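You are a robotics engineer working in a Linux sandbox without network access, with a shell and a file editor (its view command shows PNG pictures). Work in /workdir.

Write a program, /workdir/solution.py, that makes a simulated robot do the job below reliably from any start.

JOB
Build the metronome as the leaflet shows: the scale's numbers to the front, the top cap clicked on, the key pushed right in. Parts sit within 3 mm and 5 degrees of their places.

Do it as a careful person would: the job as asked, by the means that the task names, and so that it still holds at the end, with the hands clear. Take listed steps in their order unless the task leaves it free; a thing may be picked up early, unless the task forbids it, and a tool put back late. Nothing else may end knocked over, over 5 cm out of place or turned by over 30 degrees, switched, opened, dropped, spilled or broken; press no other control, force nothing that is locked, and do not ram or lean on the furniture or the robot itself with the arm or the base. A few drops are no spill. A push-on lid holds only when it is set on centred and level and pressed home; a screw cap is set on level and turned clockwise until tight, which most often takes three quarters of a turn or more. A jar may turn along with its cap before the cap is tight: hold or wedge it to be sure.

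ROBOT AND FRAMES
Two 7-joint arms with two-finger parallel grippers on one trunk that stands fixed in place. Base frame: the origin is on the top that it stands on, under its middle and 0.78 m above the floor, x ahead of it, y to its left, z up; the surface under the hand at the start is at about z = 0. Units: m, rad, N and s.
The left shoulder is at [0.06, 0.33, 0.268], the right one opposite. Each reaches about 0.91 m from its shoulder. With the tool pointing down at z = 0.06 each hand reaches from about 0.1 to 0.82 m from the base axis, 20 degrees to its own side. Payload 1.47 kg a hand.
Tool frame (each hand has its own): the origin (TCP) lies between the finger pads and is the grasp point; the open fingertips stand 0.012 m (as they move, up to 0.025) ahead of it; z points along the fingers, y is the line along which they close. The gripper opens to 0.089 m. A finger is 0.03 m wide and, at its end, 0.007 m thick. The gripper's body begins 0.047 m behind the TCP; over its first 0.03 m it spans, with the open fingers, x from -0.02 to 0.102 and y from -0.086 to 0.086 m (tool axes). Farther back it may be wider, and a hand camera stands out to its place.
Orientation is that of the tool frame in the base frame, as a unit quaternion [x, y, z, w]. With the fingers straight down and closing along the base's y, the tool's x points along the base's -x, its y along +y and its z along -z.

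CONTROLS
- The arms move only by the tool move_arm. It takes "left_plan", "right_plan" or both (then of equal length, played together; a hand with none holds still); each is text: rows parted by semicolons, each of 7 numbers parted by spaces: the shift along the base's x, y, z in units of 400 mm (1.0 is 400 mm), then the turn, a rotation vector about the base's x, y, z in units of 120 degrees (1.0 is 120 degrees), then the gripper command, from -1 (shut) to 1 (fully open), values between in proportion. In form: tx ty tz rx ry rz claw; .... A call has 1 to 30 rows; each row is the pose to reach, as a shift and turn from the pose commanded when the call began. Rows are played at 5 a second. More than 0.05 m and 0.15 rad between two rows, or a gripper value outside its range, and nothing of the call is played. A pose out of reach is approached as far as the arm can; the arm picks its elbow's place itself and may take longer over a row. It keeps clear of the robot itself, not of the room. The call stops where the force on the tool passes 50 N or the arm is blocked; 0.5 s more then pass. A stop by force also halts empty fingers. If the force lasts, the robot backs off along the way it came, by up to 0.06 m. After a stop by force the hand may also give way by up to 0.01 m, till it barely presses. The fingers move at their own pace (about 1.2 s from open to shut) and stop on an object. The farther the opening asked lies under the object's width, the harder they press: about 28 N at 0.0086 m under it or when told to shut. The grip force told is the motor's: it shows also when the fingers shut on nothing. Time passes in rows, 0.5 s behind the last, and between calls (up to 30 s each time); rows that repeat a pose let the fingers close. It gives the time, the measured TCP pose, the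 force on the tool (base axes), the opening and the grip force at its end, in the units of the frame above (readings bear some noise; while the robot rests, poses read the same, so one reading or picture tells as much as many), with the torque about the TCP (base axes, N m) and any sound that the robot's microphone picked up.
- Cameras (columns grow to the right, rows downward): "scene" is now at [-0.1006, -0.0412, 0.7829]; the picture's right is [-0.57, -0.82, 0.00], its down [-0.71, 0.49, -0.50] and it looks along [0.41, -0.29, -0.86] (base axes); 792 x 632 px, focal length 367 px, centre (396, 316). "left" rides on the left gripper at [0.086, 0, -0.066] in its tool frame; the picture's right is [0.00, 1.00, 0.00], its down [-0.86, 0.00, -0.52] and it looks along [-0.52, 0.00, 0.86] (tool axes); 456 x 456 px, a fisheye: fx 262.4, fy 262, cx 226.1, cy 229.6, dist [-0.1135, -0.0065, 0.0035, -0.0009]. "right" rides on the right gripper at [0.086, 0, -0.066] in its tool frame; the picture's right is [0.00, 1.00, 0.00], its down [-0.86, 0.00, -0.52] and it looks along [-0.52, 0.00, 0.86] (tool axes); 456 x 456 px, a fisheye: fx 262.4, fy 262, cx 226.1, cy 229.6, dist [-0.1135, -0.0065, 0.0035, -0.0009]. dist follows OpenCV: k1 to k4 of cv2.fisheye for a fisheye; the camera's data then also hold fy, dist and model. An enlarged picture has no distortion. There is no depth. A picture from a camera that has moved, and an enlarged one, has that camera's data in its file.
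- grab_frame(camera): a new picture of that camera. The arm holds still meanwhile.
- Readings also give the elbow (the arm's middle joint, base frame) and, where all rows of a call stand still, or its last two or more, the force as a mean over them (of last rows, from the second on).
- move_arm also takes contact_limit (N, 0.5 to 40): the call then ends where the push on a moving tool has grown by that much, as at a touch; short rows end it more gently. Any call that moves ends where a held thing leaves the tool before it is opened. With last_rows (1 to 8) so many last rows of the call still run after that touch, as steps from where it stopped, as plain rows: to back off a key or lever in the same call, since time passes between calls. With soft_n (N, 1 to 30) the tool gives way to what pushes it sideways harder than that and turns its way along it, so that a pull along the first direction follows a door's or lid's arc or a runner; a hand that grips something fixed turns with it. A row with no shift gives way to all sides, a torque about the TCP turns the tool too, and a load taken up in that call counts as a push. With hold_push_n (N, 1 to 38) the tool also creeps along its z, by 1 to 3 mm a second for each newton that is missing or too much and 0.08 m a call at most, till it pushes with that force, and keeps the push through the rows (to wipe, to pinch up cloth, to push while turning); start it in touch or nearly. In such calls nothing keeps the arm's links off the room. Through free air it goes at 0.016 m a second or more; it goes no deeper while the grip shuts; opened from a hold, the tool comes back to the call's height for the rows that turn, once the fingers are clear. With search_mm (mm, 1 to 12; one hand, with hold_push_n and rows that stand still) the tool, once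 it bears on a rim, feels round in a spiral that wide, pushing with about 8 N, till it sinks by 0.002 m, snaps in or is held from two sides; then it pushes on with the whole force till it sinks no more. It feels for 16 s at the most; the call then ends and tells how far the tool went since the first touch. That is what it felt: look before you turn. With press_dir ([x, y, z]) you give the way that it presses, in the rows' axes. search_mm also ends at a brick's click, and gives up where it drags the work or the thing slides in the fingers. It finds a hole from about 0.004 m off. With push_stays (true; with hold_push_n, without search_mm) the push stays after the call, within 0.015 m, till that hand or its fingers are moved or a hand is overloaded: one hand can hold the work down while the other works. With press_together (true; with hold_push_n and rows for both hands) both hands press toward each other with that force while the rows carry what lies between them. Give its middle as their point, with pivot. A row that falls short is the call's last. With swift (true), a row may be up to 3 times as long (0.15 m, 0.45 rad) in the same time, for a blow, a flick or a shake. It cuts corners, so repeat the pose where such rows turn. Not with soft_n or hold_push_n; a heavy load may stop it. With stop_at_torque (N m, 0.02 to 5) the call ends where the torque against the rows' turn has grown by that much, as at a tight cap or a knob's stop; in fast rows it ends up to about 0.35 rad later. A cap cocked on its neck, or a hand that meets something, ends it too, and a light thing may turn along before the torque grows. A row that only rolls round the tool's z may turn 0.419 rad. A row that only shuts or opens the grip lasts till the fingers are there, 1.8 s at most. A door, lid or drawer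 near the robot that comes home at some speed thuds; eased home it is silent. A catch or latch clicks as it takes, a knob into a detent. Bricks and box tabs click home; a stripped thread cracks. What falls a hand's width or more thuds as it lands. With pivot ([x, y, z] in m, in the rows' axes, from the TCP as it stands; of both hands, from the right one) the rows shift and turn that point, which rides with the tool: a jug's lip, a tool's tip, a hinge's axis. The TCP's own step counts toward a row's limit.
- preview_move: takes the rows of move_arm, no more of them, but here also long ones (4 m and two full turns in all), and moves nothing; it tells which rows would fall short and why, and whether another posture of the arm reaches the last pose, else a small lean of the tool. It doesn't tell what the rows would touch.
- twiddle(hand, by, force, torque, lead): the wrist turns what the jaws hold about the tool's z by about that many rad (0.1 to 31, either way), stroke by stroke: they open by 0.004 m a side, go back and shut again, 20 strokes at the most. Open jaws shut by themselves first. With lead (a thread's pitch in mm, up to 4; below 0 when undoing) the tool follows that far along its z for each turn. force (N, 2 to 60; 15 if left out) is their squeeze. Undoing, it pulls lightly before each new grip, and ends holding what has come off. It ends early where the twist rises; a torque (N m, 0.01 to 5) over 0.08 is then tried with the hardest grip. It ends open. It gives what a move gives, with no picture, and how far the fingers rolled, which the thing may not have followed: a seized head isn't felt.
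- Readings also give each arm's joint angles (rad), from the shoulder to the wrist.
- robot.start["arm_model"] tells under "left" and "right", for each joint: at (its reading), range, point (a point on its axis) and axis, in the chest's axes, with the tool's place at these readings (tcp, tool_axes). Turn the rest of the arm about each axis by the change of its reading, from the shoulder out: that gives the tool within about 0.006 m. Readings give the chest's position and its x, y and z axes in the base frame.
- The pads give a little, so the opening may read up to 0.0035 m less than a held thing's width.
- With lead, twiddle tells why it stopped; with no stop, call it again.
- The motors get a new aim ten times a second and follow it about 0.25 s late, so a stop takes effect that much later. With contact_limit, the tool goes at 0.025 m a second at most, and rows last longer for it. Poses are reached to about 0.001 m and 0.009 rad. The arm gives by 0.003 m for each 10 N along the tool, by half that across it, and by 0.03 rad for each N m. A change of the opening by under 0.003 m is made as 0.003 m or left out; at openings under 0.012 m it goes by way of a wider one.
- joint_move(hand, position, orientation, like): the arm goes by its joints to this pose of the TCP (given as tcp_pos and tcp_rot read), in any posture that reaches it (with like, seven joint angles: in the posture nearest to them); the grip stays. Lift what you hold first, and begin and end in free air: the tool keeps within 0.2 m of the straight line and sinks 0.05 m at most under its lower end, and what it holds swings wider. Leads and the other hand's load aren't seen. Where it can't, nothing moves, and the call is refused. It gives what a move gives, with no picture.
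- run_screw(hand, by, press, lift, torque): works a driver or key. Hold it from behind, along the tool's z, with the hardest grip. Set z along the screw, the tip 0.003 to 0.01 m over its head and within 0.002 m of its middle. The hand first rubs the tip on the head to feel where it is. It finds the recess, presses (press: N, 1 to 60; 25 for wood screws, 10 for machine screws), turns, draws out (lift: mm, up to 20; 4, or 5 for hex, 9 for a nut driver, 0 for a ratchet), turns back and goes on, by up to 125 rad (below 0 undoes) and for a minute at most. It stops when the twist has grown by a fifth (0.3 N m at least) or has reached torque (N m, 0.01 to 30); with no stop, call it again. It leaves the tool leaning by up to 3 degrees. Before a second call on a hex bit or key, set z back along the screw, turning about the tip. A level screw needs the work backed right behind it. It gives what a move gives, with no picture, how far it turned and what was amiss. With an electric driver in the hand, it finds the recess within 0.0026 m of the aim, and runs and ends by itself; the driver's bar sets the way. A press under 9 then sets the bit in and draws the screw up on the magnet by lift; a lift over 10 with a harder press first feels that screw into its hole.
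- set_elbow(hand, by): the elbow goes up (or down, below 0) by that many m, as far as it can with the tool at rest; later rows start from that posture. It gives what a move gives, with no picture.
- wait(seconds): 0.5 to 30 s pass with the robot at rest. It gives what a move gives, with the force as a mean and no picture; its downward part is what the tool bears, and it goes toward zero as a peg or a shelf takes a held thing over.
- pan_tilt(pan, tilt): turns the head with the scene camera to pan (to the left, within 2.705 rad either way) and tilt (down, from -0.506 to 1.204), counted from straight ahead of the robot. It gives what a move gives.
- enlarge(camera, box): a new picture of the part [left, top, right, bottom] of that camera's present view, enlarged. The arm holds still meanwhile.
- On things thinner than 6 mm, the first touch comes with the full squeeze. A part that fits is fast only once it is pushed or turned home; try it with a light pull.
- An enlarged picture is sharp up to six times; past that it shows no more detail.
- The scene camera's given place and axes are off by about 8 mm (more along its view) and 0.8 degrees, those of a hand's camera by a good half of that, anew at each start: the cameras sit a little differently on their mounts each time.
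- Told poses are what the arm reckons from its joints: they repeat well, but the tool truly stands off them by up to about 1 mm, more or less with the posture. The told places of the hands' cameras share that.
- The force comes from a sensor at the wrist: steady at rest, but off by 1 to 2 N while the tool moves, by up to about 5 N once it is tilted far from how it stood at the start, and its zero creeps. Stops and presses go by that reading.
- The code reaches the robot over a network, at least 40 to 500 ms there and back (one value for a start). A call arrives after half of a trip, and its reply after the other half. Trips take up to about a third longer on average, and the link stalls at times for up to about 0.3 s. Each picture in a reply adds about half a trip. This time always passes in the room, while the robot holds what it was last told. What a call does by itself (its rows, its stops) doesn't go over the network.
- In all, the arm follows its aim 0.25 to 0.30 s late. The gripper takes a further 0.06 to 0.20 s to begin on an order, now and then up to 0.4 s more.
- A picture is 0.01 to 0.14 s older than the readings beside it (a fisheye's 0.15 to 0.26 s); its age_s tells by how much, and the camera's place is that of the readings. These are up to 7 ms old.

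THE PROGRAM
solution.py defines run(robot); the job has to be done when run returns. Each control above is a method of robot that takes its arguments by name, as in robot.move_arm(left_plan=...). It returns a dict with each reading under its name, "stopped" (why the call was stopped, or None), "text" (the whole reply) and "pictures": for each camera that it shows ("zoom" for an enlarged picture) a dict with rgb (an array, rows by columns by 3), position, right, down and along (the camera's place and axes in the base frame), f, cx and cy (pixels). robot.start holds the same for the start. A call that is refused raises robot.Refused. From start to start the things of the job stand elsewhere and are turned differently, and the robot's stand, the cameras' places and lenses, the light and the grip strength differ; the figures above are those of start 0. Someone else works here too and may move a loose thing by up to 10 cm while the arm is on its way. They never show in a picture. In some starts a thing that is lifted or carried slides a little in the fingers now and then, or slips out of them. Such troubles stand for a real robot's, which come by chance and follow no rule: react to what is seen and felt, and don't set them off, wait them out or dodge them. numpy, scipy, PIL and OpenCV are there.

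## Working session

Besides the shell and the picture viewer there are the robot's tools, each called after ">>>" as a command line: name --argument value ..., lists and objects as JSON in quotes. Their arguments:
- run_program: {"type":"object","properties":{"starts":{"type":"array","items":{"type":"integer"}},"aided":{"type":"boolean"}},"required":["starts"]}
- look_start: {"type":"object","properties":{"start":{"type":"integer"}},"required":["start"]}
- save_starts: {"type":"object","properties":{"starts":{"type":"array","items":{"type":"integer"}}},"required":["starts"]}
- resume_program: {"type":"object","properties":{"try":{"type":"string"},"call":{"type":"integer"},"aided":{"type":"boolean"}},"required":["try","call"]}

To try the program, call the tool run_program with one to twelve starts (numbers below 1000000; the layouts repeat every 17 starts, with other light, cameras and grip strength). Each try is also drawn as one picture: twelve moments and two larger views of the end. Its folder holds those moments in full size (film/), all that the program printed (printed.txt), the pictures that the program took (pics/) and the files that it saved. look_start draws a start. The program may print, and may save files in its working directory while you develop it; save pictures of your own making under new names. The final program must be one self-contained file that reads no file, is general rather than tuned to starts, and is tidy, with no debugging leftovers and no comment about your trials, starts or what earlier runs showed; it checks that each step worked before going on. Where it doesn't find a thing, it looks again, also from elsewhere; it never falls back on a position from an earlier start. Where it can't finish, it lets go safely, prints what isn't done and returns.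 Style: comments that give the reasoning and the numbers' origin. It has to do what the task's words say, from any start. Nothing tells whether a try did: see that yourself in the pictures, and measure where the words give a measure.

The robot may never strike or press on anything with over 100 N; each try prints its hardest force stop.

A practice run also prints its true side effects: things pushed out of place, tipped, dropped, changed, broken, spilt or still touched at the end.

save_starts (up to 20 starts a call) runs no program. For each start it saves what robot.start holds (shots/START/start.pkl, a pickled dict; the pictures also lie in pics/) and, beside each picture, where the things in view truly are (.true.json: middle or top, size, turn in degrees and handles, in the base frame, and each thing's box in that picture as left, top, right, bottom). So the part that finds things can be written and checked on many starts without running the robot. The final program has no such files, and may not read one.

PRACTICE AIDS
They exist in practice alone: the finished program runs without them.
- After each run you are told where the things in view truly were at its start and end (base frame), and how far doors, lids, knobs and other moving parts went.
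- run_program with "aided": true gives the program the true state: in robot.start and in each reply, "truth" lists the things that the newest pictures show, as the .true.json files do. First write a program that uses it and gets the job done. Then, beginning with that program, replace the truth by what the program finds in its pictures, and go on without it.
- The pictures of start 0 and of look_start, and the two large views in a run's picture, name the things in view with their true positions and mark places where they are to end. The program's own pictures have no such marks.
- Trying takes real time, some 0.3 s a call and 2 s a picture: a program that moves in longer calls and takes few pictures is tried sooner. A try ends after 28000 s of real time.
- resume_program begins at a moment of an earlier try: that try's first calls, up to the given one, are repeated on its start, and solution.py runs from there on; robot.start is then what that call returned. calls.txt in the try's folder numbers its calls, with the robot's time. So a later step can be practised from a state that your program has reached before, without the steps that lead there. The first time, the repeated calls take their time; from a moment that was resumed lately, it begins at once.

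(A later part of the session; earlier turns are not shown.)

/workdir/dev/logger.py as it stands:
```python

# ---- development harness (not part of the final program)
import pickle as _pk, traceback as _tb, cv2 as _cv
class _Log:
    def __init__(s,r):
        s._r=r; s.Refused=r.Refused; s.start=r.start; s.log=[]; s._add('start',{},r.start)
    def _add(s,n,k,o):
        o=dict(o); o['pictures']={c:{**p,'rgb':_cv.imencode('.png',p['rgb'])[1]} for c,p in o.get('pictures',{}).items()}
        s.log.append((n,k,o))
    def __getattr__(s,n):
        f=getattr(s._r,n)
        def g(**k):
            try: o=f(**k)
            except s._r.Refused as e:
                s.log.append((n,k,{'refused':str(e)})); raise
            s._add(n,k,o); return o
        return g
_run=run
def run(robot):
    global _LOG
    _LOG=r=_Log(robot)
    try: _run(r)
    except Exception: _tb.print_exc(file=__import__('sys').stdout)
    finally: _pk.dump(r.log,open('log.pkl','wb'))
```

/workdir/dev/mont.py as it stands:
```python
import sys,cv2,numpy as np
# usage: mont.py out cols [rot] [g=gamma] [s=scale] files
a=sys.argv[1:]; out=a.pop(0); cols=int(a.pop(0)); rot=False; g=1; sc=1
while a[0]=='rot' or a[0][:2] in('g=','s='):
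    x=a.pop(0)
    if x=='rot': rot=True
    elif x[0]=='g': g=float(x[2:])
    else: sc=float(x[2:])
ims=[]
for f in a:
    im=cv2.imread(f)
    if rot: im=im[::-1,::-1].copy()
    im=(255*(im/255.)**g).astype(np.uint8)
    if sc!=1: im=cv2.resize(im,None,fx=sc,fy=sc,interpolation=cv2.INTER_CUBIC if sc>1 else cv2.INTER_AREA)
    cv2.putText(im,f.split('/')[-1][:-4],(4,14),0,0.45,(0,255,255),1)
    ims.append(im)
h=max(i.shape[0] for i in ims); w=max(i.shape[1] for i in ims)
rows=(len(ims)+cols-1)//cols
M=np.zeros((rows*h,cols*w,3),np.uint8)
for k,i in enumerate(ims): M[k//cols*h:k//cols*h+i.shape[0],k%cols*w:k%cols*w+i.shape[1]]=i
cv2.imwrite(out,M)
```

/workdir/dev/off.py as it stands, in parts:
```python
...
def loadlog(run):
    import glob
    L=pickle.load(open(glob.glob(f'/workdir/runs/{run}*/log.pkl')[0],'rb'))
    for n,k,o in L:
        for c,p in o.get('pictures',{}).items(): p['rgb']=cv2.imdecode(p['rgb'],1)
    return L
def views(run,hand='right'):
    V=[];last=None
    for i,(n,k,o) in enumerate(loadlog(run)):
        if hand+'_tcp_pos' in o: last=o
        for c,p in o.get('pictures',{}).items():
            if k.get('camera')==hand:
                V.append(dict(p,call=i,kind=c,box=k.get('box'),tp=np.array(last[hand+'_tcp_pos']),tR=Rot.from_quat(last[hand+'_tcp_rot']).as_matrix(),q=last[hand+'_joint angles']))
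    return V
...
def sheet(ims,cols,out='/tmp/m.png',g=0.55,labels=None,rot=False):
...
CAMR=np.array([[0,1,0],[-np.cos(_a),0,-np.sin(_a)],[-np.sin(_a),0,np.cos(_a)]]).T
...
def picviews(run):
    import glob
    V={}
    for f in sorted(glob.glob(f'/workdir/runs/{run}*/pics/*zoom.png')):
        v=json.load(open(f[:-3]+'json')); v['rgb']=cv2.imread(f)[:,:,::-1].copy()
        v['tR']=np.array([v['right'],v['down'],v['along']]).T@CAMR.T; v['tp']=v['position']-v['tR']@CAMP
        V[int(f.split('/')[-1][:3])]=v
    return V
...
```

View /tmp/m.png

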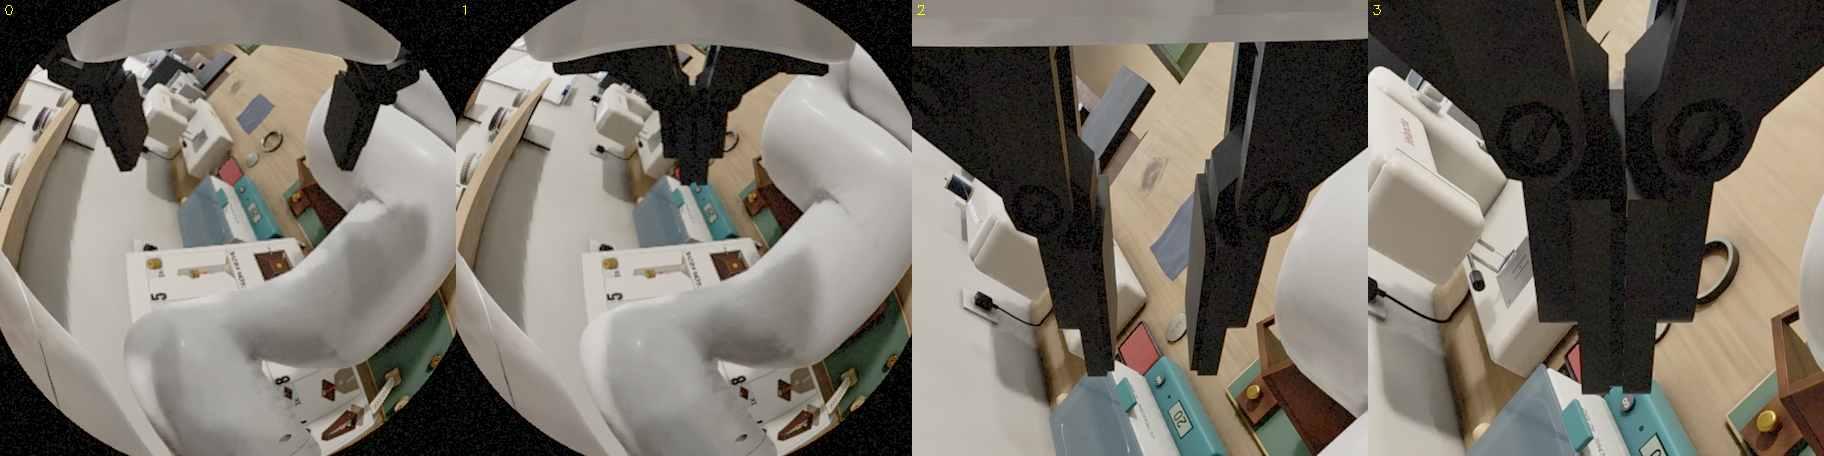

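```bash
mkdir -p /workdir/src; cd /workdir; cat > src/a_geom.py <<'E'
"""Builds the metronome in the leaflet's order with the right arm.

Every part is described by its edges. The hand camera is first calibrated on
the plinth; after that a part is found by fitting its edges to pictures, is
looked at again in the fingers, and is steered onto its seat by what one and
the same picture shows of both. It is lowered under a force limit, and its
place is measured once more after the hand has let go.

Poses are 4 x 4 matrices in the base frame; units are m, rad and N.
"""
import cv2
import numpy as np
from scipy.spatial import ConvexHull
from scipy.spatial.transform import Rotation

MM = 0.001
DEG = np.pi / 180
inv = np.linalg.inv
norm = np.linalg.norm


class Trouble(Exception):
    """A step did not go as it should; it may be tried again."""


# ------------------------------------------------------------------ geometry

def shift(x=0.0, y=0.0, z=0.0):
    pose = np.eye(4)
    pose[:3, 3] = x, y, z
    return pose


def turn(x=0.0, y=0.0, z=0.0):
    """The pose that turns by the rotation vector (x, y, z)."""
    pose = np.eye(4)
    pose[:3, :3] = cv2.Rodrigues(np.array([x, y, z], float))[0]
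    return pose


def nudge(six):
    """The pose for three shifts and three turns."""
    pose = turn(*six[3:])
    pose[:3, 3] = six[:3]
    return pose


def place_of(pose):
    return pose[:3, 3].copy()


def turn_of(pose):
    return Rotation.from_matrix(pose[:3, :3]).as_rotvec()


def moved_to(pose, place):
    pose = pose.copy()
    pose[:3, 3] = place
    return pose


def at_height(pose, z):
    return moved_to(pose, (pose[0, 3], pose[1, 3], z))


def apply(pose, points):
    return np.asarray(points) @ pose[:3, :3].T + pose[:3, 3]


def unit(vectors):
    return vectors / np.maximum(norm(vectors, axis=-1, keepdims=True), 1e-12)


def wrap(angle, period=2 * np.pi, middle=0.0):
    """The angle, changed by whole periods to lie nearest to middle."""
    return (angle - middle + period / 2) % period - period / 2 + middle


def yaw_of(pose):
    """Heading of the x axis, read off the y axis, which a lean leaves level."""
    side = np.sign(pose[2, 2])
    return np.arctan2(-side * pose[0, 1], side * pose[1, 1])


def tilt_of(pose):
    return np.arccos(np.clip(pose[2, 2], -1, 1))


def hand_pose(place, yaw, lean=0.0):
    """Fingers down, with the camera on the side that yaw points to.

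    A lean above zero tips the fingers toward the camera's side, so that the
    camera looks more steeply down.
    """
    return shift(*place) @ turn(z=yaw) @ turn(x=np.pi) @ turn(y=lean)
E
cat > src/b_arm.py <<'E'


# ----------------------------------------------------------------------- arm

FULL_OPENING = 0.089
ROW_SHIFT, ROW_TURN = 0.4, 120 * DEG        # the units of a row


def finger_reach(opening):
    """How far the fingertips stand ahead of the TCP at this opening.

    The fingers swing on 55 mm links, which stand straight at an opening of
    18 mm: that gives the stated 12 mm when open and 25 mm at the most.
    """
    return np.sqrt(0.055 ** 2 - (opening / 2 - 0.009) ** 2) - 0.030


class Arm:
    """One arm: turns absolute poses into rows and keeps the last readings."""

    def __init__(self, robot, side):
        self.robot, self.side = robot, side
        self.model = robot.start["arm_model"][side]
        self.read(robot.start)
        self.aim = self.pose
        self.claw = 1.0

    def read(self, reply):
        self.reply = reply
        self.pose = shift(*reply[self.side + "_tcp_pos"])
        self.pose[:3, :3] = Rotation.from_quat(reply[self.side + "_tcp_rot"]).as_matrix()
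        self.force = np.array(reply[self.side + "_force"])
        self.opening = reply[self.side + "_opening"]
        self.joints = np.array(reply[self.side + "_joint angles"])

    def wound_yaw(self):
        """The hand's yaw, counted on past a half turn as the wrist is wound.

        With the last joint at zero the camera faces away from the shoulder.
        """
        outward = place_of(self.pose) - self.model["point"][0]
        middle = np.arctan2(outward[1], outward[0]) + self.model["axis"][6][2] * self.joints[6]
        return wrap(yaw_of(self.aim), middle=middle)

    def play(self, poses, **options):
        """Plays the poses as rows. Returns why they stopped, or None."""
        poses = list(poses)
        while poses:
            rows, last = [], None
            while poses and len(rows) < 30:
                spin = turn_of(poses[0] @ inv(self.aim))
                if norm(spin) > 2.9:        # a rotation vector flips at a half turn
                    break
                last = poses.pop(0)
                step = place_of(last) - place_of(self.aim)
                row = [*step / ROW_SHIFT, *spin / ROW_TURN, self.claw]
                rows.append(" ".join("%.6f" % number for number in row))
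            self.read(self.robot.move_arm(**{self.side + "_plan": "; ".join(rows)}, **options))
            # Twice the stated accuracy plus the arm's give under the present force.
            slack = 2 * MM + 0.3 * MM * norm(self.force)
            short = (norm(place_of(last) - place_of(self.pose)) > slack
                     or norm(turn_of(last @ inv(self.pose))) > 0.04)
            if self.reply["stopped"] or short:
                self.aim = self.pose
                return self.reply["stopped"] or "fell short"
            self.aim = last
        return None

    def line(self, goal, step=0.035, yaw=None):
        """Rows from the aim to goal. yaw tells which way round the wrist goes."""
        start = self.aim
        swing = wrap(yaw_of(goal) - yaw_of(start),
                     middle=0.0 if yaw is None else yaw - self.wound_yaw())
        tip = turn_of(inv(turn(z=swing) @ start) @ goal)
        way = place_of(goal) - place_of(start)
        count = int(np.ceil(max(norm(way) / step, (abs(swing) + norm(tip)) / 0.14, 1)))
        return [moved_to(turn(z=swing * part) @ start @ turn(*tip * part),
                         place_of(start) + way * part)
                for part in np.arange(1, count + 1) / count]

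    def move(self, goal, step=0.035, yaw=None, rest=0, **options):
        """Goes straight to goal and stays there for rest rows."""
        return self.play(self.line(goal, step, yaw) + [goal] * rest, **options)

    def set_opening(self, opening):
        """Sets the opening that the next rows ask for."""
        self.claw = float(np.clip(2 * opening / FULL_OPENING - 1, -1, 1))

    def grip(self, opening):
        self.set_opening(opening)
        return self.play([self.aim] * 3)
E
cat > dev/e4.py <<'E'
def run(robot):
    np.set_printoptions(precision=2,suppress=True,linewidth=150)
    a=Arm(robot,'right'); l=Arm(robot,'left'); print(a.wound_yaw()/DEG,l.wound_yaw()/DEG)
    def go(a,p,yaw,lean=0,**k):
        s=a.move(hand_pose(p,yaw*DEG,lean*DEG),yaw=yaw*DEG,**k)
        if s: print('STOP',s)
    def err(T): return np.r_[place_of(a.pose)-place_of(T),turn_of(a.pose@inv(T))]*1000
    go(l,[0.25,0.05,0.45],180); go(l,[0.3,0.33,0.45],90)
    go(a,[0.2,-0.6,0.33],-120)
    P=np.array([0.259,-0.31,0.022])
    for yaw,lean in[(-135,0),(-45,0),(45,0),(135,0),(90,-15),(90,25),(0,25),(-90,25),(-90,-10)]:
        T=hand_pose([0,0,0],yaw*DEG,lean*DEG); p=P+[0,0,0.23]-0.1*T[:3,2]*[1,1,0]
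        go(a,p,yaw,lean,rest=3); print(yaw,lean,a.joints,err(a.aim))
        v=apply(inv(a.aim),P)-[0.086,0,-0.066]; w=229.6+262*np.arctan2(v@[-.856,0,-.517],v@[-.517,0,.856])
        robot.enlarge(camera='right',box=[106,70,346,310])
        robot.enlarge(camera='right',box=[151,int(w-75),301,int(w-75)+150])
    go(a,[0.35,-0.31,0.33],-150,0,rest=8)
    for b in([106,70,346,310],[150,150,230,230],[231,201,311,281],[190,120,291,221],[176,180,276,280]): robot.enlarge(camera='right',box=b)
    for p,yaw in(([0.24,-0.31,0.25],-90),([0.24,-0.31,0.12],0)):
        go(a,p,yaw,rest=2); T=a.aim.copy()
        for i in range(4):
            print('err',err(T)); a.move(T@inv(a.pose)@a.aim,rest=2)
        for i in range(4):
            T=shift(z=-0.006)@T; a.move(shift(z=-0.006)@a.aim,step=0.001); print('down',err(T),a.force)
    a.grip(0); print(a.opening)
    go(a,[0.225,-0.31,0.056],0)
    print(a.move(shift(z=-0.02)@a.aim,step=0.001,contact_limit=3)); print(a.reply['text'])
    a.play([a.aim]*3); print(place_of(a.pose)*1000,a.force)
    a.move(shift(z=0.01)@a.aim,rest=2); print(err(a.aim),a.force)
    go(a,[0.25,-0.31,0.3],0); go(a,[0.22,-0.15,0.3],0)
    go(l,[0.22,0.1,0.33],90,-50); go(l,[0.22,0.0,0.33],90,-55,rest=3)
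    robot.enlarge(camera='left',box=[76,80,376,380]);robot.enlarge(camera='left',box=[176,180,276,280])
    go(l,[0.22,0.2,0.4],90,-55,rest=3); robot.enlarge(camera='left',box=[106,110,346,350])
E
cat src/a_geom.py src/b_arm.py dev/e4.py dev/logger.py > solution.py
```

```text
(no output)
```

>>> run_program --starts '[0]'

```text
start 0: the program ran to its end; ended at 104 s after 69 calls; force stops 0; side effects: none; picture: runs/006_start0/film.png
truly, at the start (base frame, m): clockwork movement middle [0.211, -0.015, 0.028], turned 26.0 degrees; tempo scale middle [0.309, -0.175, 0.083], turned -90.0 degrees; pendulum rod middle [0.302, -0.103, 0.086], turned -90.0 degrees; sliding weight middle [0.221, -0.147, 0.016], turned 131.0 degrees; pyramid case middle [0.233, -0.477, 0.1], turned -25.0 degrees; winding key middle [0.211, -0.601, 0.022], turned -90.0 degrees; top cap middle [0.31, -0.601, 0.022], turned 94.0 degrees; battery tester middle [0.592, 0.07, 0.563], turned 7.0 degrees; mug middle [0.588, -0.119, 0.588], turned -95.0 degrees; desk calculator seven button middle [0.541, -0.261, 0.561], slid to -0.0 (shut 0.0, open 0.003); desk calculator eight button middle [0.566, -0.258, 0.561], slid to -0.0 (shut 0.0, open 0.003); desk calculator four button middle [0.544, -0.287, 0.561], slid to -0.0 (shut 0.0, open 0.003); silver bangle middle [0.28, -0.82, 0.006], turned 0.0 degrees; desk calculator middle [0.582, -0.275, 0.549], turned 7.0 degrees; bench lamp middle [0.501, 0.01, 0.228], turned -90.0 degrees; ultrasonic cleaner start button middle [0.407, -0.72, 0.048], slid to -0.0 (shut 0.0, open 0.003)
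truly, at the end (base frame, m): clockwork movement middle [0.211, -0.015, 0.028], turned 26.0 degrees; tempo scale middle [0.309, -0.175, 0.083], turned -90.0 degrees; pendulum rod middle [0.302, -0.103, 0.086], turned -90.0 degrees; sliding weight middle [0.221, -0.147, 0.016], turned 131.0 degrees; pyramid case middle [0.233, -0.477, 0.1], turned -25.0 degrees; top cap middle [0.31, -0.601, 0.022], turned 94.0 degrees; metronome plinth middle [0.259, -0.31, 0.023], turned -90.0 degrees; leaflet middle [0.45, -0.31, 0.154], turned -90.0 degrees; project board middle [0.259, -0.31, 0.019], turned -90.0 degrees; bench lamp middle [0.482, 0.031, 0.228], turned -115.0 degrees; rent receipt book middle [0.25, 0.3, 0.003], turned -90.0 degrees; battery tester middle [0.592, 0.07, 0.563], turned 7.0 degrees; battery tester contact spring middle [0.574, 0.04, 0.574], slid to -0.0 (shut 0.0, open 0.002); coin middle [0.374, 0.253, 0.005], turned -54.0 degrees; bench lamp switch middle [0.529, -0.042, 0.022], slid to -0.0 (shut 0.0, open 0.002); cell phone middle [0.595, 0.047, 0.545], turned -75.0 degrees
truly, parts that move: desk calculator seven button slides from 0 (shut) to 3 (open) mm: -0 at the start, -0 to -0 on the way, -0 at the end; desk calculator eight button slides from 0 (shut) to 3 (open) mm: -0 at the start, -0 to -0 on the way, -0 at the end; desk calculator four button slides from 0 (shut) to 3 (open) mm: -0 at the start, -0 to -0 on the way, -0 at the end; ultrasonic cleaner start button slides from 0 (shut) to 3 (open) mm: -0 at the start, -0 to -0 on the way, -0 at the end; pencil sharpener crank turns from 0 (shut) to 360 (open) degrees: 0 at the start, 0 to 0 on the way, 0 at the end; ultrasonic cleaner lid turns from 0 (shut) to 100 (open) degrees: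 -0 at the start, -0 to -0 on the way, -0 at the end; bench lamp switch slides from 0 (shut) to 2 (open) mm: -0 at the start, -0 to -0 on the way, -0 at the end; battery tester contact spring slides from 0 (shut) to 2 (open) mm: -0 at the start, -0 to -0 on the way, -0 at the end
27  1.51  0.55] [ 0.3  -0.3   0.5   1.53  3.7  -3.11]
45 0 [ 0.12 -1.03 -0.01  2.72 -0.01  1.45 -0.68] [ 0.1  -0.1   0.1   2.93  3.38  0.49]
135 0 [ 0.59 -1.1  -0.33  2.71 -0.29  1.51 -1.9 ] [-0.2  -0.1  -0.6   3.38  2.93 -2.34]
90 -15 [ 0.39 -0.91  0.08  2.67 -0.17  1.49 -1.11] [ 0.    0.32  0.2  -0.59  4.21 -0.55]
90 25 [ 0.3  -1.12 -0.62  2.69 -0.11  1.49 -1.57] [ 0.   -0.34 -0.1  -1.6  -4.45  0.46]
0 25 [-0.34 -1.93  0.19  3.    0.33  1.64 -0.27] [-0.14  0.5   0.1   2.38 -5.13 -1.52]
-90 25 [-0.34 -1.12  0.74  2.62  0.22  1.53  1.6 ] [-0.2   0.84 -0.3  -4.23 -1.99 -2.46]
-90 -10 [-0.38 -1.03  0.13  2.72  0.28  1.51  1.23] [ 0.    0.16  0.    1.03 -0.12  1.41]
err [ 0.    0.7   0.    0.   -2.83 -0.  ]
err [-0.5  -0.3  -0.2   0.   -2.83 -0.  ]
err [ 1.2   0.2   0.6  -1.41  9.9  -0.  ]
err [-0.5  -0.1  -0.6   0.   -2.83 -0.  ]
down [-0.3  -0.2   0.6   0.   -2.83 -0.  ] [ 0.1 -0.4 -0.1]
down [-0.3  -0.3   0.1   0.   -2.83 -0.  ] [-0.1 -0.2  0. ]
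down [-0.3  -0.3   0.2   0.   -2.83 -0.  ] [ 0.4 -0.5 -0.1]
down [ 0.1  -0.1   0.    0.   -2.83 -0.  ] [ 0.3 -0.1  0.1]
err [-0.1 -0.2 -0.2  4.  -0.  -4. ]
err [ 0.3  0.9 -0.1 -4.   6.   4. ]
err [-0.4  0.   0.1 -2.  -6.  -4. ]
err [ 0.3 -0.8  0.5  4.   0.   6. ]
down [ 0.   0.9 -0.4  4.   2.  -4. ] [ 0.3 -0.1 -0.2]
down [ 0.  -0.1 -0.6  4.   2.  -4. ] [ 0.2 -0.4 -0.5]
down [ 0.2  0.1 -0.3 -4.  -0.  -4. ] [ 0.3 -0.3 -0.5]
down [ 0.1  0.1 -0.2 -4.  -0.  -4. ] [ 0.3 -0.2  0. ]
0.0
fell short
t: 90.7
left_tcp_pos: [0.2997, 0.3303, 0.4496]
left_tcp_rot: [0.707, 0.707, 0.001, 0.001]
left_force: [0.0, 0.1, -0.1]
left_wrist_torque: [-0.03, -0.01, -0.01]
left_opening: 0.0889
left_grip_force: 0.0
left_joint angles: [-0.693, -0.763, 0.33, 1.967, 0.239, 1.899, 1.199]
left_elbow: [-0.057, 0.211, 0.5141]
right_tcp_pos: [0.2272, -0.3094, 0.0544]
right_tcp_rot: [1.0, 0.0, -0.001, 0.001]
right_force: [0.1, 0.0, -0.5]
right_wrist_torque: [0.01, 0.02, 0.02]
right_opening: 0.0
right_grip_force: 22.6
right_joint angles: [0.937, -2.009, -1.466, 3.157, -1.457, 2.011, 0.953]
right_elbow: [-0.0572, -0.5771, 0.1492]
right hand out of reach, approached as far as the arm can: row 5 (row 5: the arm would meet the robot's body; short by 0.003 m and 0.0 rad)
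right joints allow a turn about the tool's z of: [1.92, -2.793]
chest position: [0.0001, -0.0001, 0.2681]
chest axes: [[1.0, 0.0, 0.0], [0.0, 1.0, 0.0], [0.0, 0.0, 1.0]]
head pan, tilt: [-0.606, 1.042]
[ 227.1 -309.3   54.4] [ 0.2 -0.1 -0.2]
[-0.2 -0.4 -0.3 -0.   2.  -0. ] [ 0.  -0.2 -0.4]
```

```bash
cd /workdir; cat > /tmp/a.py <<'E'
import sys,glob; sys.path.insert(0,'/workdir/dev')
from off import *
W=views('006','left'); L=loadlog('006')
for n,k,o in L[-10:]:
    if n=='move_arm': print(list(k),o['left_elbow'],o['left_force'],o['right_force'])
F=sorted(glob.glob('/workdir/runs/006*/film/*')); 
sheet([W[0]['rgb'][::-1,::-1],W[1]['rgb'][::-1,::-1],W[2]['rgb'][::-1,::-1],cv2.imread(F[-1])[100:556,0:456,::-1]],4,g=0.5)
W=views('006')
for a,b in((18,19),(18,20),(18,21),(18,22)):
    A,B=W[a],W[b]; k=A['f']/B['f']
    M=np.array([[k,0,A['cx']-k*B['cx']],[0,k,A['cy']-k*B['cy']]])
    g=lambda v:cv2.cvtColor(v['rgb'],cv2.COLOR_RGB2GRAY).astype(np.float32)
    wa=cv2.warpAffine(g(A),M,(456,456),flags=cv2.INTER_CUBIC|cv2.WARP_INVERSE_MAP)
    c,m=cv2.findTransformECC(cv2.GaussianBlur(g(B),(0,0),2),wa,np.eye(2,3,dtype=np.float32),cv2.MOTION_AFFINE); print(c,m@[228,228,1]-228,m[:,:2].ravel(),'expect if corner conv %.2f'%(-0.5/k+0.5))
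E
python3 /tmp/a.py
```

```text
['right_plan'] [-0.057, 0.211, 0.5141] [0.2, 0.2, 0.0] [0.2, -0.1, -0.2]
['right_plan'] [-0.057, 0.211, 0.5141] [0.0, 0.1, 0.0] [0.0, -0.2, -0.4]
['right_plan'] [-0.057, 0.211, 0.5141] [-0.1, 0.1, -0.1] [0.1, -0.3, -0.3]
['right_plan'] [-0.057, 0.211, 0.5141] [0.2, 0.2, -0.1] [0.4, -0.2, -0.5]
['left_plan'] [-0.174, 0.1898, 0.3858] [-0.4, 0.0, -0.8] [0.5, -0.5, -0.2]
['left_plan'] [-0.1879, 0.192, 0.356] [-0.4, 0.3, -0.7] [0.2, -0.5, -0.3]
['left_plan'] [-0.1399, 0.2159, 0.4569] [-0.6, -0.2, -0.4] [0.2, -0.6, -0.5]
0.9974767031565124 [-0.7686 -0.7411] [1.0021 0.0009 0.     1.0012] expect if corner conv -1.46
0.9965255878753577 [-0.9608 -1.126 ] [ 1.0005 -0.0007 -0.0007  0.9993] expect if corner conv -1.49
0.9963871320061036 [-0.5576 -0.8392] [ 0.9996 -0.0006 -0.0002  0.9995] expect if corner conv -0.99
0.9953735177714705 [-0.6745 -0.8954] [ 0.9996 -0.0003  0.0004  0.9999] expect if corner conv -1.16
```

View /tmp/m.png

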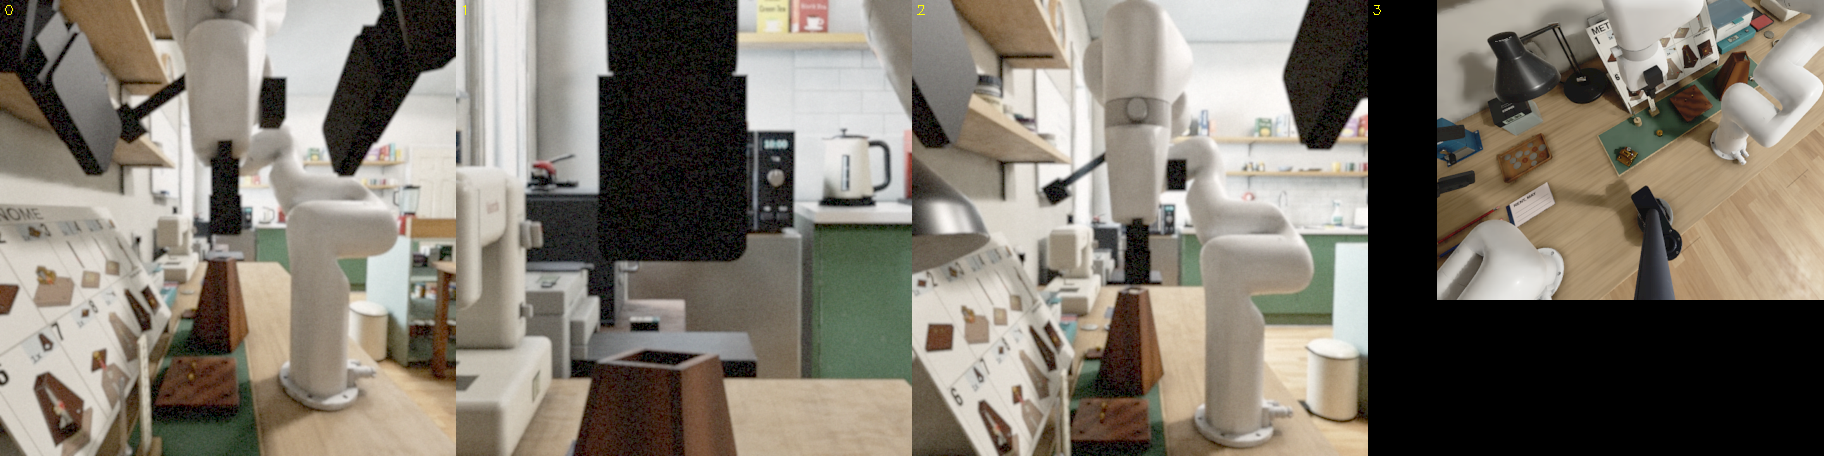

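```bash
cd /workdir; head -3 runs/006_start0/printed.txt; head -8 runs/006_start0/calls.txt; python3 dev/mont.py /tmp/m.png 4 s=0.5 g=0.7 $(ls runs/006_start0/film/*|head -3) $(ls runs/005_start0/film/*|sed -n 4p); python3 - <<'E'
import sys; sys.path.insert(0,'/workdir/dev')
from off import *
for n,k,o in loadlog('006')[:8]: print(o['left_tcp_pos'],o['left_joint angles'])
E
```

```text
-179.8854085937622 -180.00000000000006
-135 0 [-0.87 -1.3   0.56  2.68  0.55  1.7   1.74] [ 0.1  -0.1  -0.2   1.85  0.77 -3.97]
-45 0 [-0.37 -1.09  0.31  2.71  0.27  1.51  0.55] [ 0.3  -0.3   0.5   1.53  3.7  -3.11]
1 4.7 s move_arm
2 9.3 s move_arm
3 10.9 s move_arm
4 13.9 s move_arm
5 16.2 s move_arm
6 19.3 s move_arm
7 19.3 s enlarge
8 19.4 s enlarge
[0.3917, -0.0055, 0.4388] [0.756, 0.054, 0.038, 1.367, -0.003, 1.721, -2.349]
[0.3286, 0.019, 0.4444] [0.675, -0.155, 0.159, 1.581, 0.024, 1.716, 0.489]
[0.2652, 0.0438, 0.4486] [-0.079, -0.504, 0.677, 1.731, 0.318, 1.801, 3.054]
[0.2503, 0.0498, 0.4492] [-1.089, -1.197, 0.623, 1.651, 0.911, 2.379, 3.06]
[0.2997, 0.3307, 0.4493] [-0.693, -0.761, 0.328, 1.967, 0.239, 1.901, 1.196]
[0.2996, 0.3304, 0.4496] [-0.695, -0.763, 0.33, 1.967, 0.239, 1.899, 1.197]
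[0.2996, 0.3303, 0.4496] [-0.693, -0.763, 0.33, 1.967, 0.239, 1.899, 1.197]Traceback (most recent call last):
  File "<stdin>", line 3, in <module>
KeyError: 'left_tcp_pos'
```

View /tmp/m.png

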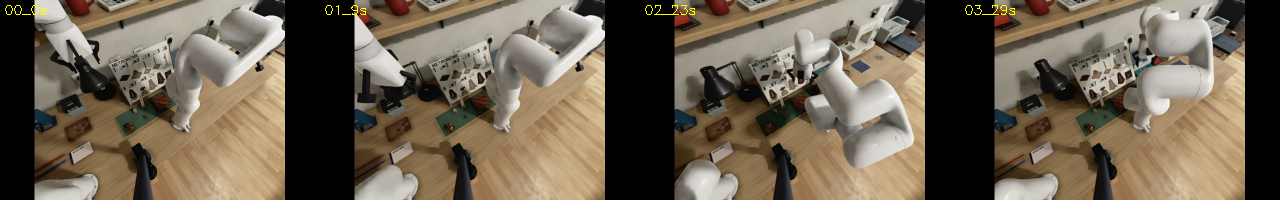

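```bash
cd /workdir; cat > src/c_shape.py <<'E'


# -------------------------------------------------------------------- shapes

def rectangle(xs, ys, z):
    return [(xs[0], ys[0], z), (xs[1], ys[0], z), (xs[1], ys[1], z), (xs[0], ys[1], z)]


class Shape:
    """A thing's edges, as points with tangents, and the solids that hide them.

    It is built in mm and kept in m.
    """

    def __init__(self, spacing=2.0):
        self.spacing = spacing
        self.edges, self.barrels, self.solids = [], [], []

    def line(self, start, end):
        start, end = np.array(start, float), np.array(end, float)
        count = max(int(norm(end - start) / self.spacing), 2)
        points = np.linspace(start, end, count + 1)[1:-1]
        self.edges.append(np.c_[points * MM, np.tile(unit(end - start), (len(points), 1))])
        return self

    def loop(self, corners):
        for index, corner in enumerate(corners):
            self.line(corners[index - 1], corner)
        return self

    def circle(self, centre, radius, axis):
        first = unit(np.cross(axis, np.roll(axis, 1)))
        angles = np.linspace(0, 2 * np.pi, max(int(7 * radius / self.spacing), 20), endpoint=False)
        spokes = np.outer(np.cos(angles), first) + np.outer(np.sin(angles), np.cross(axis, first))
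        return np.c_[(centre + radius * spokes) * MM, np.cross(axis, spokes)]

    def ring(self, centre, radius):
        self.edges.append(self.circle(centre, radius, (0, 0, 1)))
        return self

    def solid(self, corners):
        self.solids.append(np.unique(ConvexHull(np.array(corners) * MM).equations.round(7), axis=0))
        return self

    def frustum(self, foot, top, with_foot=False):
        for low, high in zip(foot, top):
            self.line(low, high)
        if with_foot:
            self.loop(foot)
        return self.loop(top).solid(foot + top)

    def block(self, xs, ys, zs, with_foot=False):
        return self.frustum(rectangle(xs, ys, zs[0]), rectangle(xs, ys, zs[1]), with_foot)

    def screen(self, xs, ys, zs):
        """A block that only hides."""
        return self.solid(rectangle(xs, ys, zs[0]) + rectangle(xs, ys, zs[1]))

    def barrel(self, start, end, radius):
        """A cylinder; its two outlines depend on where it is seen from."""
        axis = self.line(start, end).edges.pop()
        self.barrels.append((axis, radius * MM))
        rims = [self.circle(centre, radius, axis[0, 3:])[:, :3] for centre in (start, end)]
        return self.solid(np.vstack(rims) / MM)

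    def hides(self, points, eye):
        """Which points a solid hides from the eye (both in the shape's frame)."""
        hidden = np.zeros(len(points), bool)
        for planes in self.solids:
            # The solid is shrunk a little, so that it does not hide its own edges.
            outside = points @ planes[:, :3].T + planes[:, 3] + 0.15 * MM
            rate = (eye - points) @ planes[:, :3].T + 1e-12
            crossing = -outside / rate
            enter = np.where(rate < 0, crossing, 0).max(axis=1)
            leave = np.where(rate > 0, crossing, 1).min(axis=1)
            hidden |= np.maximum(enter, 0) < np.minimum(leave, 1)
        return hidden

    def outline(self, eye):
        """The edge points that the eye sees, each with its tangent."""
        edges = list(self.edges)
        for axis, radius in self.barrels:
            aside = np.c_[radius * unit(np.cross(axis[:, 3:], eye - axis[:, :3])), 0 * axis[:, 3:]]
            edges += [axis + aside, axis - aside]
        edges = np.vstack(edges)
        return edges[~self.hides(edges[:, :3], eye)]

    def points(self):
        return np.vstack(self.edges + [axis for axis, _ in self.barrels])[:, :3]
E
cat > src/d_parts.py <<'E'


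# The kit's measures, in mm, come from calibrated close-ups of the parts. Each
# part's frame has its origin under its middle, and is turned as in the
# finished metronome: x to the back, y to the left, z up.

def plinth_shape():
    shape = Shape(3.0).block((-60, 60), (-60, 60), (0, 14))
    shape.spacing = 2.0
    for y in (-1, 1):
        shape.ring((14, 16 * y, 30), 1.8).barrel((14, 16 * y, 14), (14, 16 * y, 28), 3)
        for x in (-1, 1):
            shape.block((39 * x, 45 * x), (39 * y, 45 * y), (14, 19))
    return shape


def mat_shape():
    return Shape(5.0).loop(rectangle((-83.5, 83.5), (-346, 346), 0))


def movement_shape():
    shape = Shape().block((-26, 26), (-24, 24), (0, 12))
    shape.block((-10, 6), (-24, 24), (12, 26)).block((-10, 6), (-13, 13), (26, 38))
    shape.loop(rectangle((-4.4, 0.4), (-9.5, 9.5), 38))
    shape.ring((16, -16, 12), 3.5).ring((16, 16, 12), 3.5)
    shape.ring((-18, 0, 38), 7).ring((-18, 0, 37), 2.9)
    return shape.barrel((-18, 0, 12), (-18, 0, 37), 7)


def scale_shape():
    return Shape().block((-2, 2), (-9, 9), (0, 150), with_foot=True)


def rod_shape():
    shape = Shape().barrel((0, 0, 2), (0, 0, 153), 2.5).barrel((0, 0, 83), (0, 0, 87), 5)
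    return shape.ring((0, 0, 87), 5).ring((0, 0, 83), 5).ring((0, 0, 155), 1.3)


def weight_shape():
    shape = Shape().barrel((0, 0, 0), (0, 0, 16), 10.5)
    return shape.ring((0, 0, 16), 10.5).ring((0, 0, 16), 3.3).ring((0, 0, 0), 10.5)


def case_shape():
    foot, top = rectangle((-54, 54), (-54, 54), 0), rectangle((-37.5, 11.5), (-24, 24), 184)
    shape = Shape(4.0).frustum(foot, top, with_foot=True)
    return shape.loop(rectangle((-31.5, 5.5), (-18.5, 18.5), 184))


def cap_shape():
    shape = Shape().block((-26.5, 26.5), (-26, 26), (4, 10), with_foot=True)
    return shape.ring((0, 0, 24), 8).barrel((0, 0, 20), (0, 0, 24), 8)


def key_shape():
    shape = Shape().block((-2, 2), (-36, -19, ), (-12, 12), with_foot=True)
    return shape.barrel((0, -19, 0), (0, 34, 0), 2.5).line((-1, 36, 0), (1, 36, 0))


def hand_shape(opening):
    """What the gripper hides of a picture, in the tool's frame."""
    shape = Shape().screen((-40, 40), (-70, 70), (-100, -43))
    half, tip = opening / 2 / MM, finger_reach(opening) / MM
    for side in (-1, 1):
        inner = side * (half - 0.8)
        shape.screen((-16, 16), (inner, side * (half + 8)), (tip - 20, tip + 1))
        shape.screen((-16, 16), (inner, side * (half + 16)), (tip - 45, tip - 15))
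        shape.screen((-16, 16), (inner, side * 75), (-50, tip - 36))
    return shape


PLINTH, MAT, MOVEMENT = plinth_shape(), mat_shape(), movement_shape()
SCALE, ROD, WEIGHT = scale_shape(), rod_shape(), weight_shape()
CASE, CAP, KEY = case_shape(), cap_shape(), key_shape()
E
cat > src/e_vision.py <<'E'


# -------------------------------------------------------------------- vision

def camera_pose(picture):
    pose = shift(*picture["position"])
    axes = np.array([picture["right"], picture["down"], picture["along"]]).T
    pose[:3, :3] = Rotation.from_matrix(axes).as_matrix()
    return pose


class View:
    """An enlarged picture, with the tool's pose and the camera's mount on it."""

    def __init__(self, picture, tool, mount, opening):
        self.rgb, self.focal = picture["rgb"], picture["f"]
        self.centre = np.array([picture["cx"], picture["cy"]]) - 0.5
        self.tool, self.mount = tool, mount
        self.hand = (hand_shape(opening), tool)
        # The root brings edges in the shade up to those in the light.
        self.image = cv2.GaussianBlur(np.sqrt((self.rgb.astype(np.float32) + 4) / 259), (0, 0), 0.8)

    @property
    def camera(self):
        return self.tool @ self.mount

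    def project(self, points):
        local = apply(inv(self.camera), points)
        return self.focal * local[:, :2] / np.maximum(local[:, 2:], 1e-6) + self.centre

    def sample(self, pixels):
        pixels = pixels.astype(np.float32)
        return cv2.remap(self.image, pixels[..., 0], pixels[..., 1], cv2.INTER_LINEAR,
                         borderMode=cv2.BORDER_REPLICATE)

    def shows(self, points, screens=()):
        pixels = self.project(points)
        shown = ((pixels > 4) & (pixels < np.array(self.rgb.shape[1::-1]) - 5)).all(axis=1)
        for shape, pose in [self.hand, *screens]:
            back = inv(pose)
            shown[shown] = ~shape.hides(apply(back, points[shown]), place_of(back @ self.camera))
        return shown

    def match(self, shape, pose, reach, screens=()):
        """Seeks an edge in the picture within reach of each seen edge point."""
        edges = shape.outline(place_of(inv(pose) @ self.camera))
        edges = edges[self.shows(apply(pose, edges[:, :3]), screens)]
        return Matches(self, edges, pose, reach) if len(edges) > 3 else None


class Matches:
    """For edge points of a shape, the lines in a picture that they belong on."""

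    def __init__(self, view, edges, pose, reach):
        self.view, self.points = view, edges[:, :3]
        pixels = view.project(apply(pose, self.points))
        along = unit(view.project(apply(pose, self.points + 0.1 * MM * edges[:, 3:])) - pixels)
        self.normals = along[:, ::-1] * (1, -1)
        depth = apply(inv(view.camera) @ pose, self.points)[:, 2]
        self.pixel = depth / view.focal                 # a pixel's size at each point
        span = np.maximum(reach / self.pixel, 2.0)[:, None]
        steps = np.arange(-np.ceil(span.max()) - 2, np.ceil(span.max()) + 3)
        across = pixels[:, None] + steps[None, :, None] * self.normals[:, None]
        # Averaging along the edge takes out the grain.
        strips = [view.sample(across + side * along[:, None]) for side in np.linspace(-3, 3, 5)]
        slope = norm(np.gradient(np.mean(strips, axis=0), axis=1), axis=2)
        before, here, after = slope[:, :-2], slope[:, 1:-1], slope[:, 2:]
        steps = steps[1:-1]
        peaks = (here >= before) & (here > after) & (np.abs(steps) <= span)
        best = (peaks * here * np.exp(-(steps / span) ** 2)).argmax(axis=1)
        pick = np.arange(len(best)), best
        bend = np.maximum(2 * here[pick] - before[pick] - after[pick], 1e-9)
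        offset = steps[best] + np.clip((after[pick] - before[pick]) / (2 * bend), -0.5, 0.5)
        self.targets = pixels + offset[:, None] * self.normals
        # An edge counts as far as it stands out from the grain and runs the right way.
        strength = (peaks * here)[pick] ** 2
        lengthwise = (norm(strips[-1] - strips[0], axis=2)[:, 1:-1][pick] / 6) ** 2
        self.trust = strength / (strength + 8 * lengthwise + 0.008 ** 2)

    def misses(self, pose):
        """How far each point lies off its line, in m at the thing."""
        pixels = self.view.project(apply(pose, self.points))
        return ((pixels - self.targets) * self.normals).sum(axis=1) * self.pixel


def fit(arrange, spreads, reaches):
    """Finds the numbers that lay shapes on the edges in pictures.

    arrange(numbers) gives a list of (view, shape, pose, screens). spreads tells
    how far from zero each number is expected, and reaches how far edges are
    sought in each round, in mm. Returns the numbers and the share of the edge
    points that lie on an edge in the end.
    """
    spreads = np.array(spreads, float)
    scaled = np.zeros(len(spreads))

    def misses(scaled):
        return np.concatenate([found.misses(item[2]) for found, item
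                               in zip(matches, arrange(scaled * spreads)) if found])

    for reach in reaches:
        matches = [view.match(shape, pose, reach * MM, screens)
                   for view, shape, pose, screens in arrange(scaled * spreads)]
        if not any(matches):
            return scaled * spreads, 0.0
        trust = np.concatenate([found.trust for found in matches if found])
        # An edge is known to half a pixel, and its bevel adds a fifth of a mm.
        noise = np.hypot(np.concatenate([found.pixel for found in matches if found]) / 2, 0.2 * MM)
        miss = misses(scaled)
        slopes = np.stack([(misses(scaled + step) - miss) / 0.01
                           for step in 0.01 * np.eye(len(scaled))], axis=1)
        change = np.zeros(len(scaled))
        for _ in range(4):
            scale = np.maximum(noise, reach * MM / 3)
            weights = trust / (1 + ((miss + slopes @ change) / scale) ** 2)
            # Neighbours on an edge err alike: about ten count as one.
            weighted = slopes.T * weights / (10 * scale ** 2)
            change = -np.linalg.solve(weighted @ slopes + np.eye(len(scaled)),
                                      weighted @ miss + scaled)
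        scaled = scaled + change
    return scaled * spreads, np.mean(trust * np.exp(-(misses(scaled) / (2.5 * noise)) ** 2))


def fit_pose(views, shape, pose, spreads, reaches=(3, 2, 1.2, 0.8, 0.8), screens=()):
    """Refines a pose; spreads are three shifts (mm) and turns (degrees) in its frame."""
    numbers, share = fit(lambda six: [(view, shape, pose @ nudge(six), screens) for view in views],
                         np.array(spreads) * np.repeat([MM, DEG], 3), reaches)
    return pose @ nudge(numbers), share


def sweep(view, shape, middle, half_size, yaws, count):
    """The likeliest poses of an upright shape in a level area around middle.

    The picture is laid flat at each height where the shape has level edges.
    There the edges look the same wherever the shape stands, so that one
    correlation tries all places. Directions are compared by their doubled
    angle, which is the same for light on dark and dark on light.
    """
    cell = max(1.2 * norm(place_of(view.camera) - middle) / view.focal, 0.7 * MM)
    margin = int(norm(shape.points()[:, :2], axis=1).max() / cell) + 3
    xs, ys = (np.arange(-int(half / cell) - margin, int(half / cell) + margin + 1) * cell
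              for half in half_size)
    grid = np.stack(np.meshgrid(xs, ys, 0.0), axis=-1).reshape(-1, 3) + middle
    fields = {}

    def field(height):
        if height not in fields:
            pixels = view.project(grid + (0, 0, height)).reshape(len(ys), len(xs), 2)
            dy, dx = np.gradient(view.sample(pixels), axis=(0, 1))
            doubled = np.dstack([(dx * dx - dy * dy).sum(axis=2), (2 * dx * dy).sum(axis=2)])
            doubled /= (dx * dx + dy * dy).sum(axis=2, keepdims=True) + 0.02 ** 2
            inside = ((pixels > 1) & (pixels < np.array(view.rgb.shape[1::-1]) - 2)).all(axis=2)
            fields[height] = (doubled * inside[..., None]).astype(np.float32)
        return fields[height]

    found = []
    for yaw in yaws:
        edges = shape.outline(apply(turn(z=-yaw), place_of(view.camera) - middle))
        edges = edges[np.abs(edges[:, 5]) < 0.01]
        cells = np.round(apply(turn(z=yaw), edges[:, :3])[:, :2] / cell).astype(int) + margin
        angle = 2 * (np.arctan2(edges[:, 4], edges[:, 3]) + yaw)
        heights = edges[:, 2].round(3)
        score = 0
        for height in np.unique(heights):
            on = heights == height
            stamp = np.zeros((2 * margin + 1, 2 * margin + 1, 2), np.float32)
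            np.add.at(stamp, (cells[on, 1], cells[on, 0]), -np.c_[np.cos(angle), np.sin(angle)][on])
            score = score + cv2.matchTemplate(field(height), stamp, cv2.TM_CCORR) / len(edges)
        score = cv2.GaussianBlur(score, (0, 0), 0.7)
        rows, columns = np.nonzero(score == cv2.dilate(score, np.ones((9, 9))))
        for index in np.argsort(-score[rows, columns])[:count]:
            row, column = rows[index], columns[index]
            place = middle + np.array([xs[column + margin], ys[row + margin], 0])
            found.append((score[row, column], shift(*place) @ turn(z=yaw)))
    poses = []
    for _, pose in sorted(found, key=lambda item: -item[0]):
        if all(norm(place_of(pose) - place_of(other)) > 4 * MM
               or abs(wrap(yaw_of(pose) - yaw_of(other))) > 20 * DEG for other in poses):
            poses.append(pose)
            if len(poses) == count:
                break
    return poses
E
cat > dev/lab.py <<'E'
import sys,glob; sys.path.insert(0,'/workdir/dev')
from off import loadlog,picviews,sheet,CAMR,pickle
for _f in sorted(glob.glob('/workdir/src/[a-z]_*.py')): exec(compile(open(_f).read(),_f,'exec'))
np.set_printoptions(precision=2,suppress=True,linewidth=170)
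TOLD=shift(0.08647,0.0010,-0.06563); TOLD[:3,:3]=CAMR
def mkviews(run,mount=None,opening=0.089):
    return {k:View(p,camera_pose(p)@inv(TOLD),TOLD if mount is None else mount,opening) for k,p in picviews(run).items()}
def six(T): return np.r_[place_of(T)/MM,turn_of(T)/DEG]
def draw(v,items,k=2,screens=()):
    im=cv2.resize(v.rgb,None,fx=k,fy=k,interpolation=cv2.INTER_CUBIC)
    for j,(s,T) in enumerate(items):
        P=apply(T,s.outline(place_of(inv(T)@v.camera))[:,:3]); P=P[v.shows(P,[i for n,i in enumerate(items) if n!=j]+list(screens))]
        for u in v.project(P): cv2.circle(im,tuple(((u+.5)*k*8-4).astype(int)),8 if k>1 else 4,[(0,255,255),(255,0,255),(0,255,0),(255,255,0)][j%4],-1,cv2.LINE_AA,3)
    return im
def edge_report(shape,obs,reach=1.2,names=None):
    """obs: (view,pose,screens). Per edge: best displacement (mm) and radius change."""
    out=[]
    for i,e in enumerate(list(shape.edges)+list(shape.barrels)):
        s=Shape(); s.solids=shape.solids
        if isinstance(e,tuple): s.barrels=[e]; P=e[0][:,:3]; t=e[0][0,3:]; kind='barrel'
        else: s.edges=[e]; P=e[:,:3]; t=e[0,3:]; kind='line' if np.allclose(e[:,3:],t) else 'ring'
        c=P.mean(0); A=[];b=[];w=[]
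        for v,T,sc in obs:
            m=v.match(s,T,reach*MM,sc)
            if not m: continue
            r=m.misses(T); J=[(m.misses(T@shift(*d))-r)/1e-4 for d in np.eye(3)*1e-4]
            p0=m.points.copy(); d=p0-c
            if kind=='barrel': d-=np.outer(d@t,t)
            m.points=p0+unit(d)*1e-4*(kind!='line'); J.append((m.misses(T)-r)/1e-4)
            A.append(np.array(J).T); b.append(-r/MM); w.append(m.trust**2/(1+(m.pixel/0.0003)**2))
        if not A: continue
        A=np.vstack(A);b=np.concatenate(b);w=np.concatenate(w);x=np.zeros(4)
        if w.sum()<8: continue
        for _ in range(20):
            W=w/(1+((A@x-b)/0.2)**2); x=np.linalg.solve(A.T*W@A+np.eye(4)*0.3,A.T*W@b)
        print(i,kind,(c/MM).round(1),'xyz'[np.abs(t).argmax()] if kind!='ring' else 'r%.1f'%(norm(P[0]-c)/MM),x,'n%d'%w.sum(),'mad %.2f'%np.median(abs(A@x-b)))
E
cat > /tmp/a.py <<'E'
exec(open('/workdir/dev/lab.py').read())
import time
V=list(mkviews('006').values())[:18]
M0=shift(.0042,.001,0)@moved_to(turn(-.0134,-.0017,-.0042)@TOLD,place_of(TOLD))
B0=shift(.259,-.31,.008)
def arr(x):
    B=B0@nudge([x[6],x[7],x[8],0,0,x[9]]); M=M0@nudge(x[:6])
    for v in V: v.mount=M
    return [(v,s,B,[(PLINTH,B)] if s is MAT else ()) for v in V for s in(PLINTH,MAT)]
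t=time.time(); x,sh=fit(arr,[.005]*3+[.01]*3+[.01,.01,.001,.02],(3,2,1.2,0.8,0.8)); print(x*1000,sh,time.time()-t)
B=arr(x)[0][2]; M=V[0].mount; print(six(M@inv(TOLD))[3:]*DEG*1000,(place_of(M)-place_of(TOLD))*1000,six(B)); np.save('/workdir/dev/m0.npy',M)
obs=[]
for i in range(9):
    y,s=fit(lambda x:[(v,s,B@nudge(x),[(PLINTH,B)] if s is MAT else ()) for v in V[2*i:2*i+2] for s in(PLINTH,MAT)],[.003]*3+[.003]*3,(2,1.2,.8)); print(y*1000,'%.2f'%s)
    obs+=[(v,B@nudge(y),[]) for v in V[2*i:2*i+2]]
edge_report(PLINTH,obs);edge_report(MAT,obs)
sheet([draw(V[i],[(PLINTH,B),(MAT,B)]) for i in(1,13)],2,rot=True)
E
python3 /tmp/a.py
```

```text
[-0.24  0.19  0.41  1.26  0.52 -0.18 -0.18 -1.    0.22  0.61] 0.6804369349132547 0.5497558116912842
[-13.75  -0.44  -4.63] [3.82 0.76 0.26] [ 258.82 -311.      8.22    0.      0.      0.04]
[-0.4  -0.21 -0.13 -1.96  2.55 -0.04] 0.78
[ 0.18  0.35 -0.6  -0.72  0.95 -0.13] 0.72
[ 0.3   0.47  0.29 -0.56  2.12 -1.16] 0.72
[ 0.3  -0.25  0.56 -0.42  2.64 -0.99] 0.72
[ 0.05 -0.43  0.16 -0.1   3.33 -0.5 ] 0.68
[ 0.03  0.1  -0.02 -1.1   2.38  0.4 ] 0.75
[-0.21  0.15  0.3  -0.36  2.44 -1.02] 0.75
[ 0.08 -0.37  0.98  0.71  2.2   0.07] 0.74
[ 0.02  0.32 -0.36 -3.19  1.86  0.96] 0.73
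4 line [-60.   0.  14.] y [-0.01 -0.   -0.17  0.  ] n124 mad 0.10
5 line [ -0. -60.  14.] x [0.   0.01 0.13 0.  ] n118 mad 0.20
6 line [60. -0. 14.] y [ 0.52  0.   -0.39  0.  ] n123 mad 0.24
7 line [ 0. 60. 14.] x [ 0.    0.08 -0.07  0.  ] n122 mad 0.11
8 ring [ 14. -16.  30.] r1.8 [ 0.32 -0.08 -0.68 -0.19] n50 mad 0.13
25 ring [14. 16. 30.] r1.8 [ 0.32 -0.11 -0.64 -0.19] n49 mad 0.13
42 barrel [ 14. -16.  21.] z [ 0.24 -0.11  0.   -0.03] n21 mad 0.34
43 barrel [14. 16. 21.] z [ 0.24  0.01 -0.   -0.01] n21 mad 0.50
0 line [-83.5  -0.    0. ] y [-0.02  0.    0.05  0.  ] n144 mad 0.06
2 line [83.5  0.   0. ] y [-0.04  0.   -0.36  0.  ] n145 mad 0.16
```

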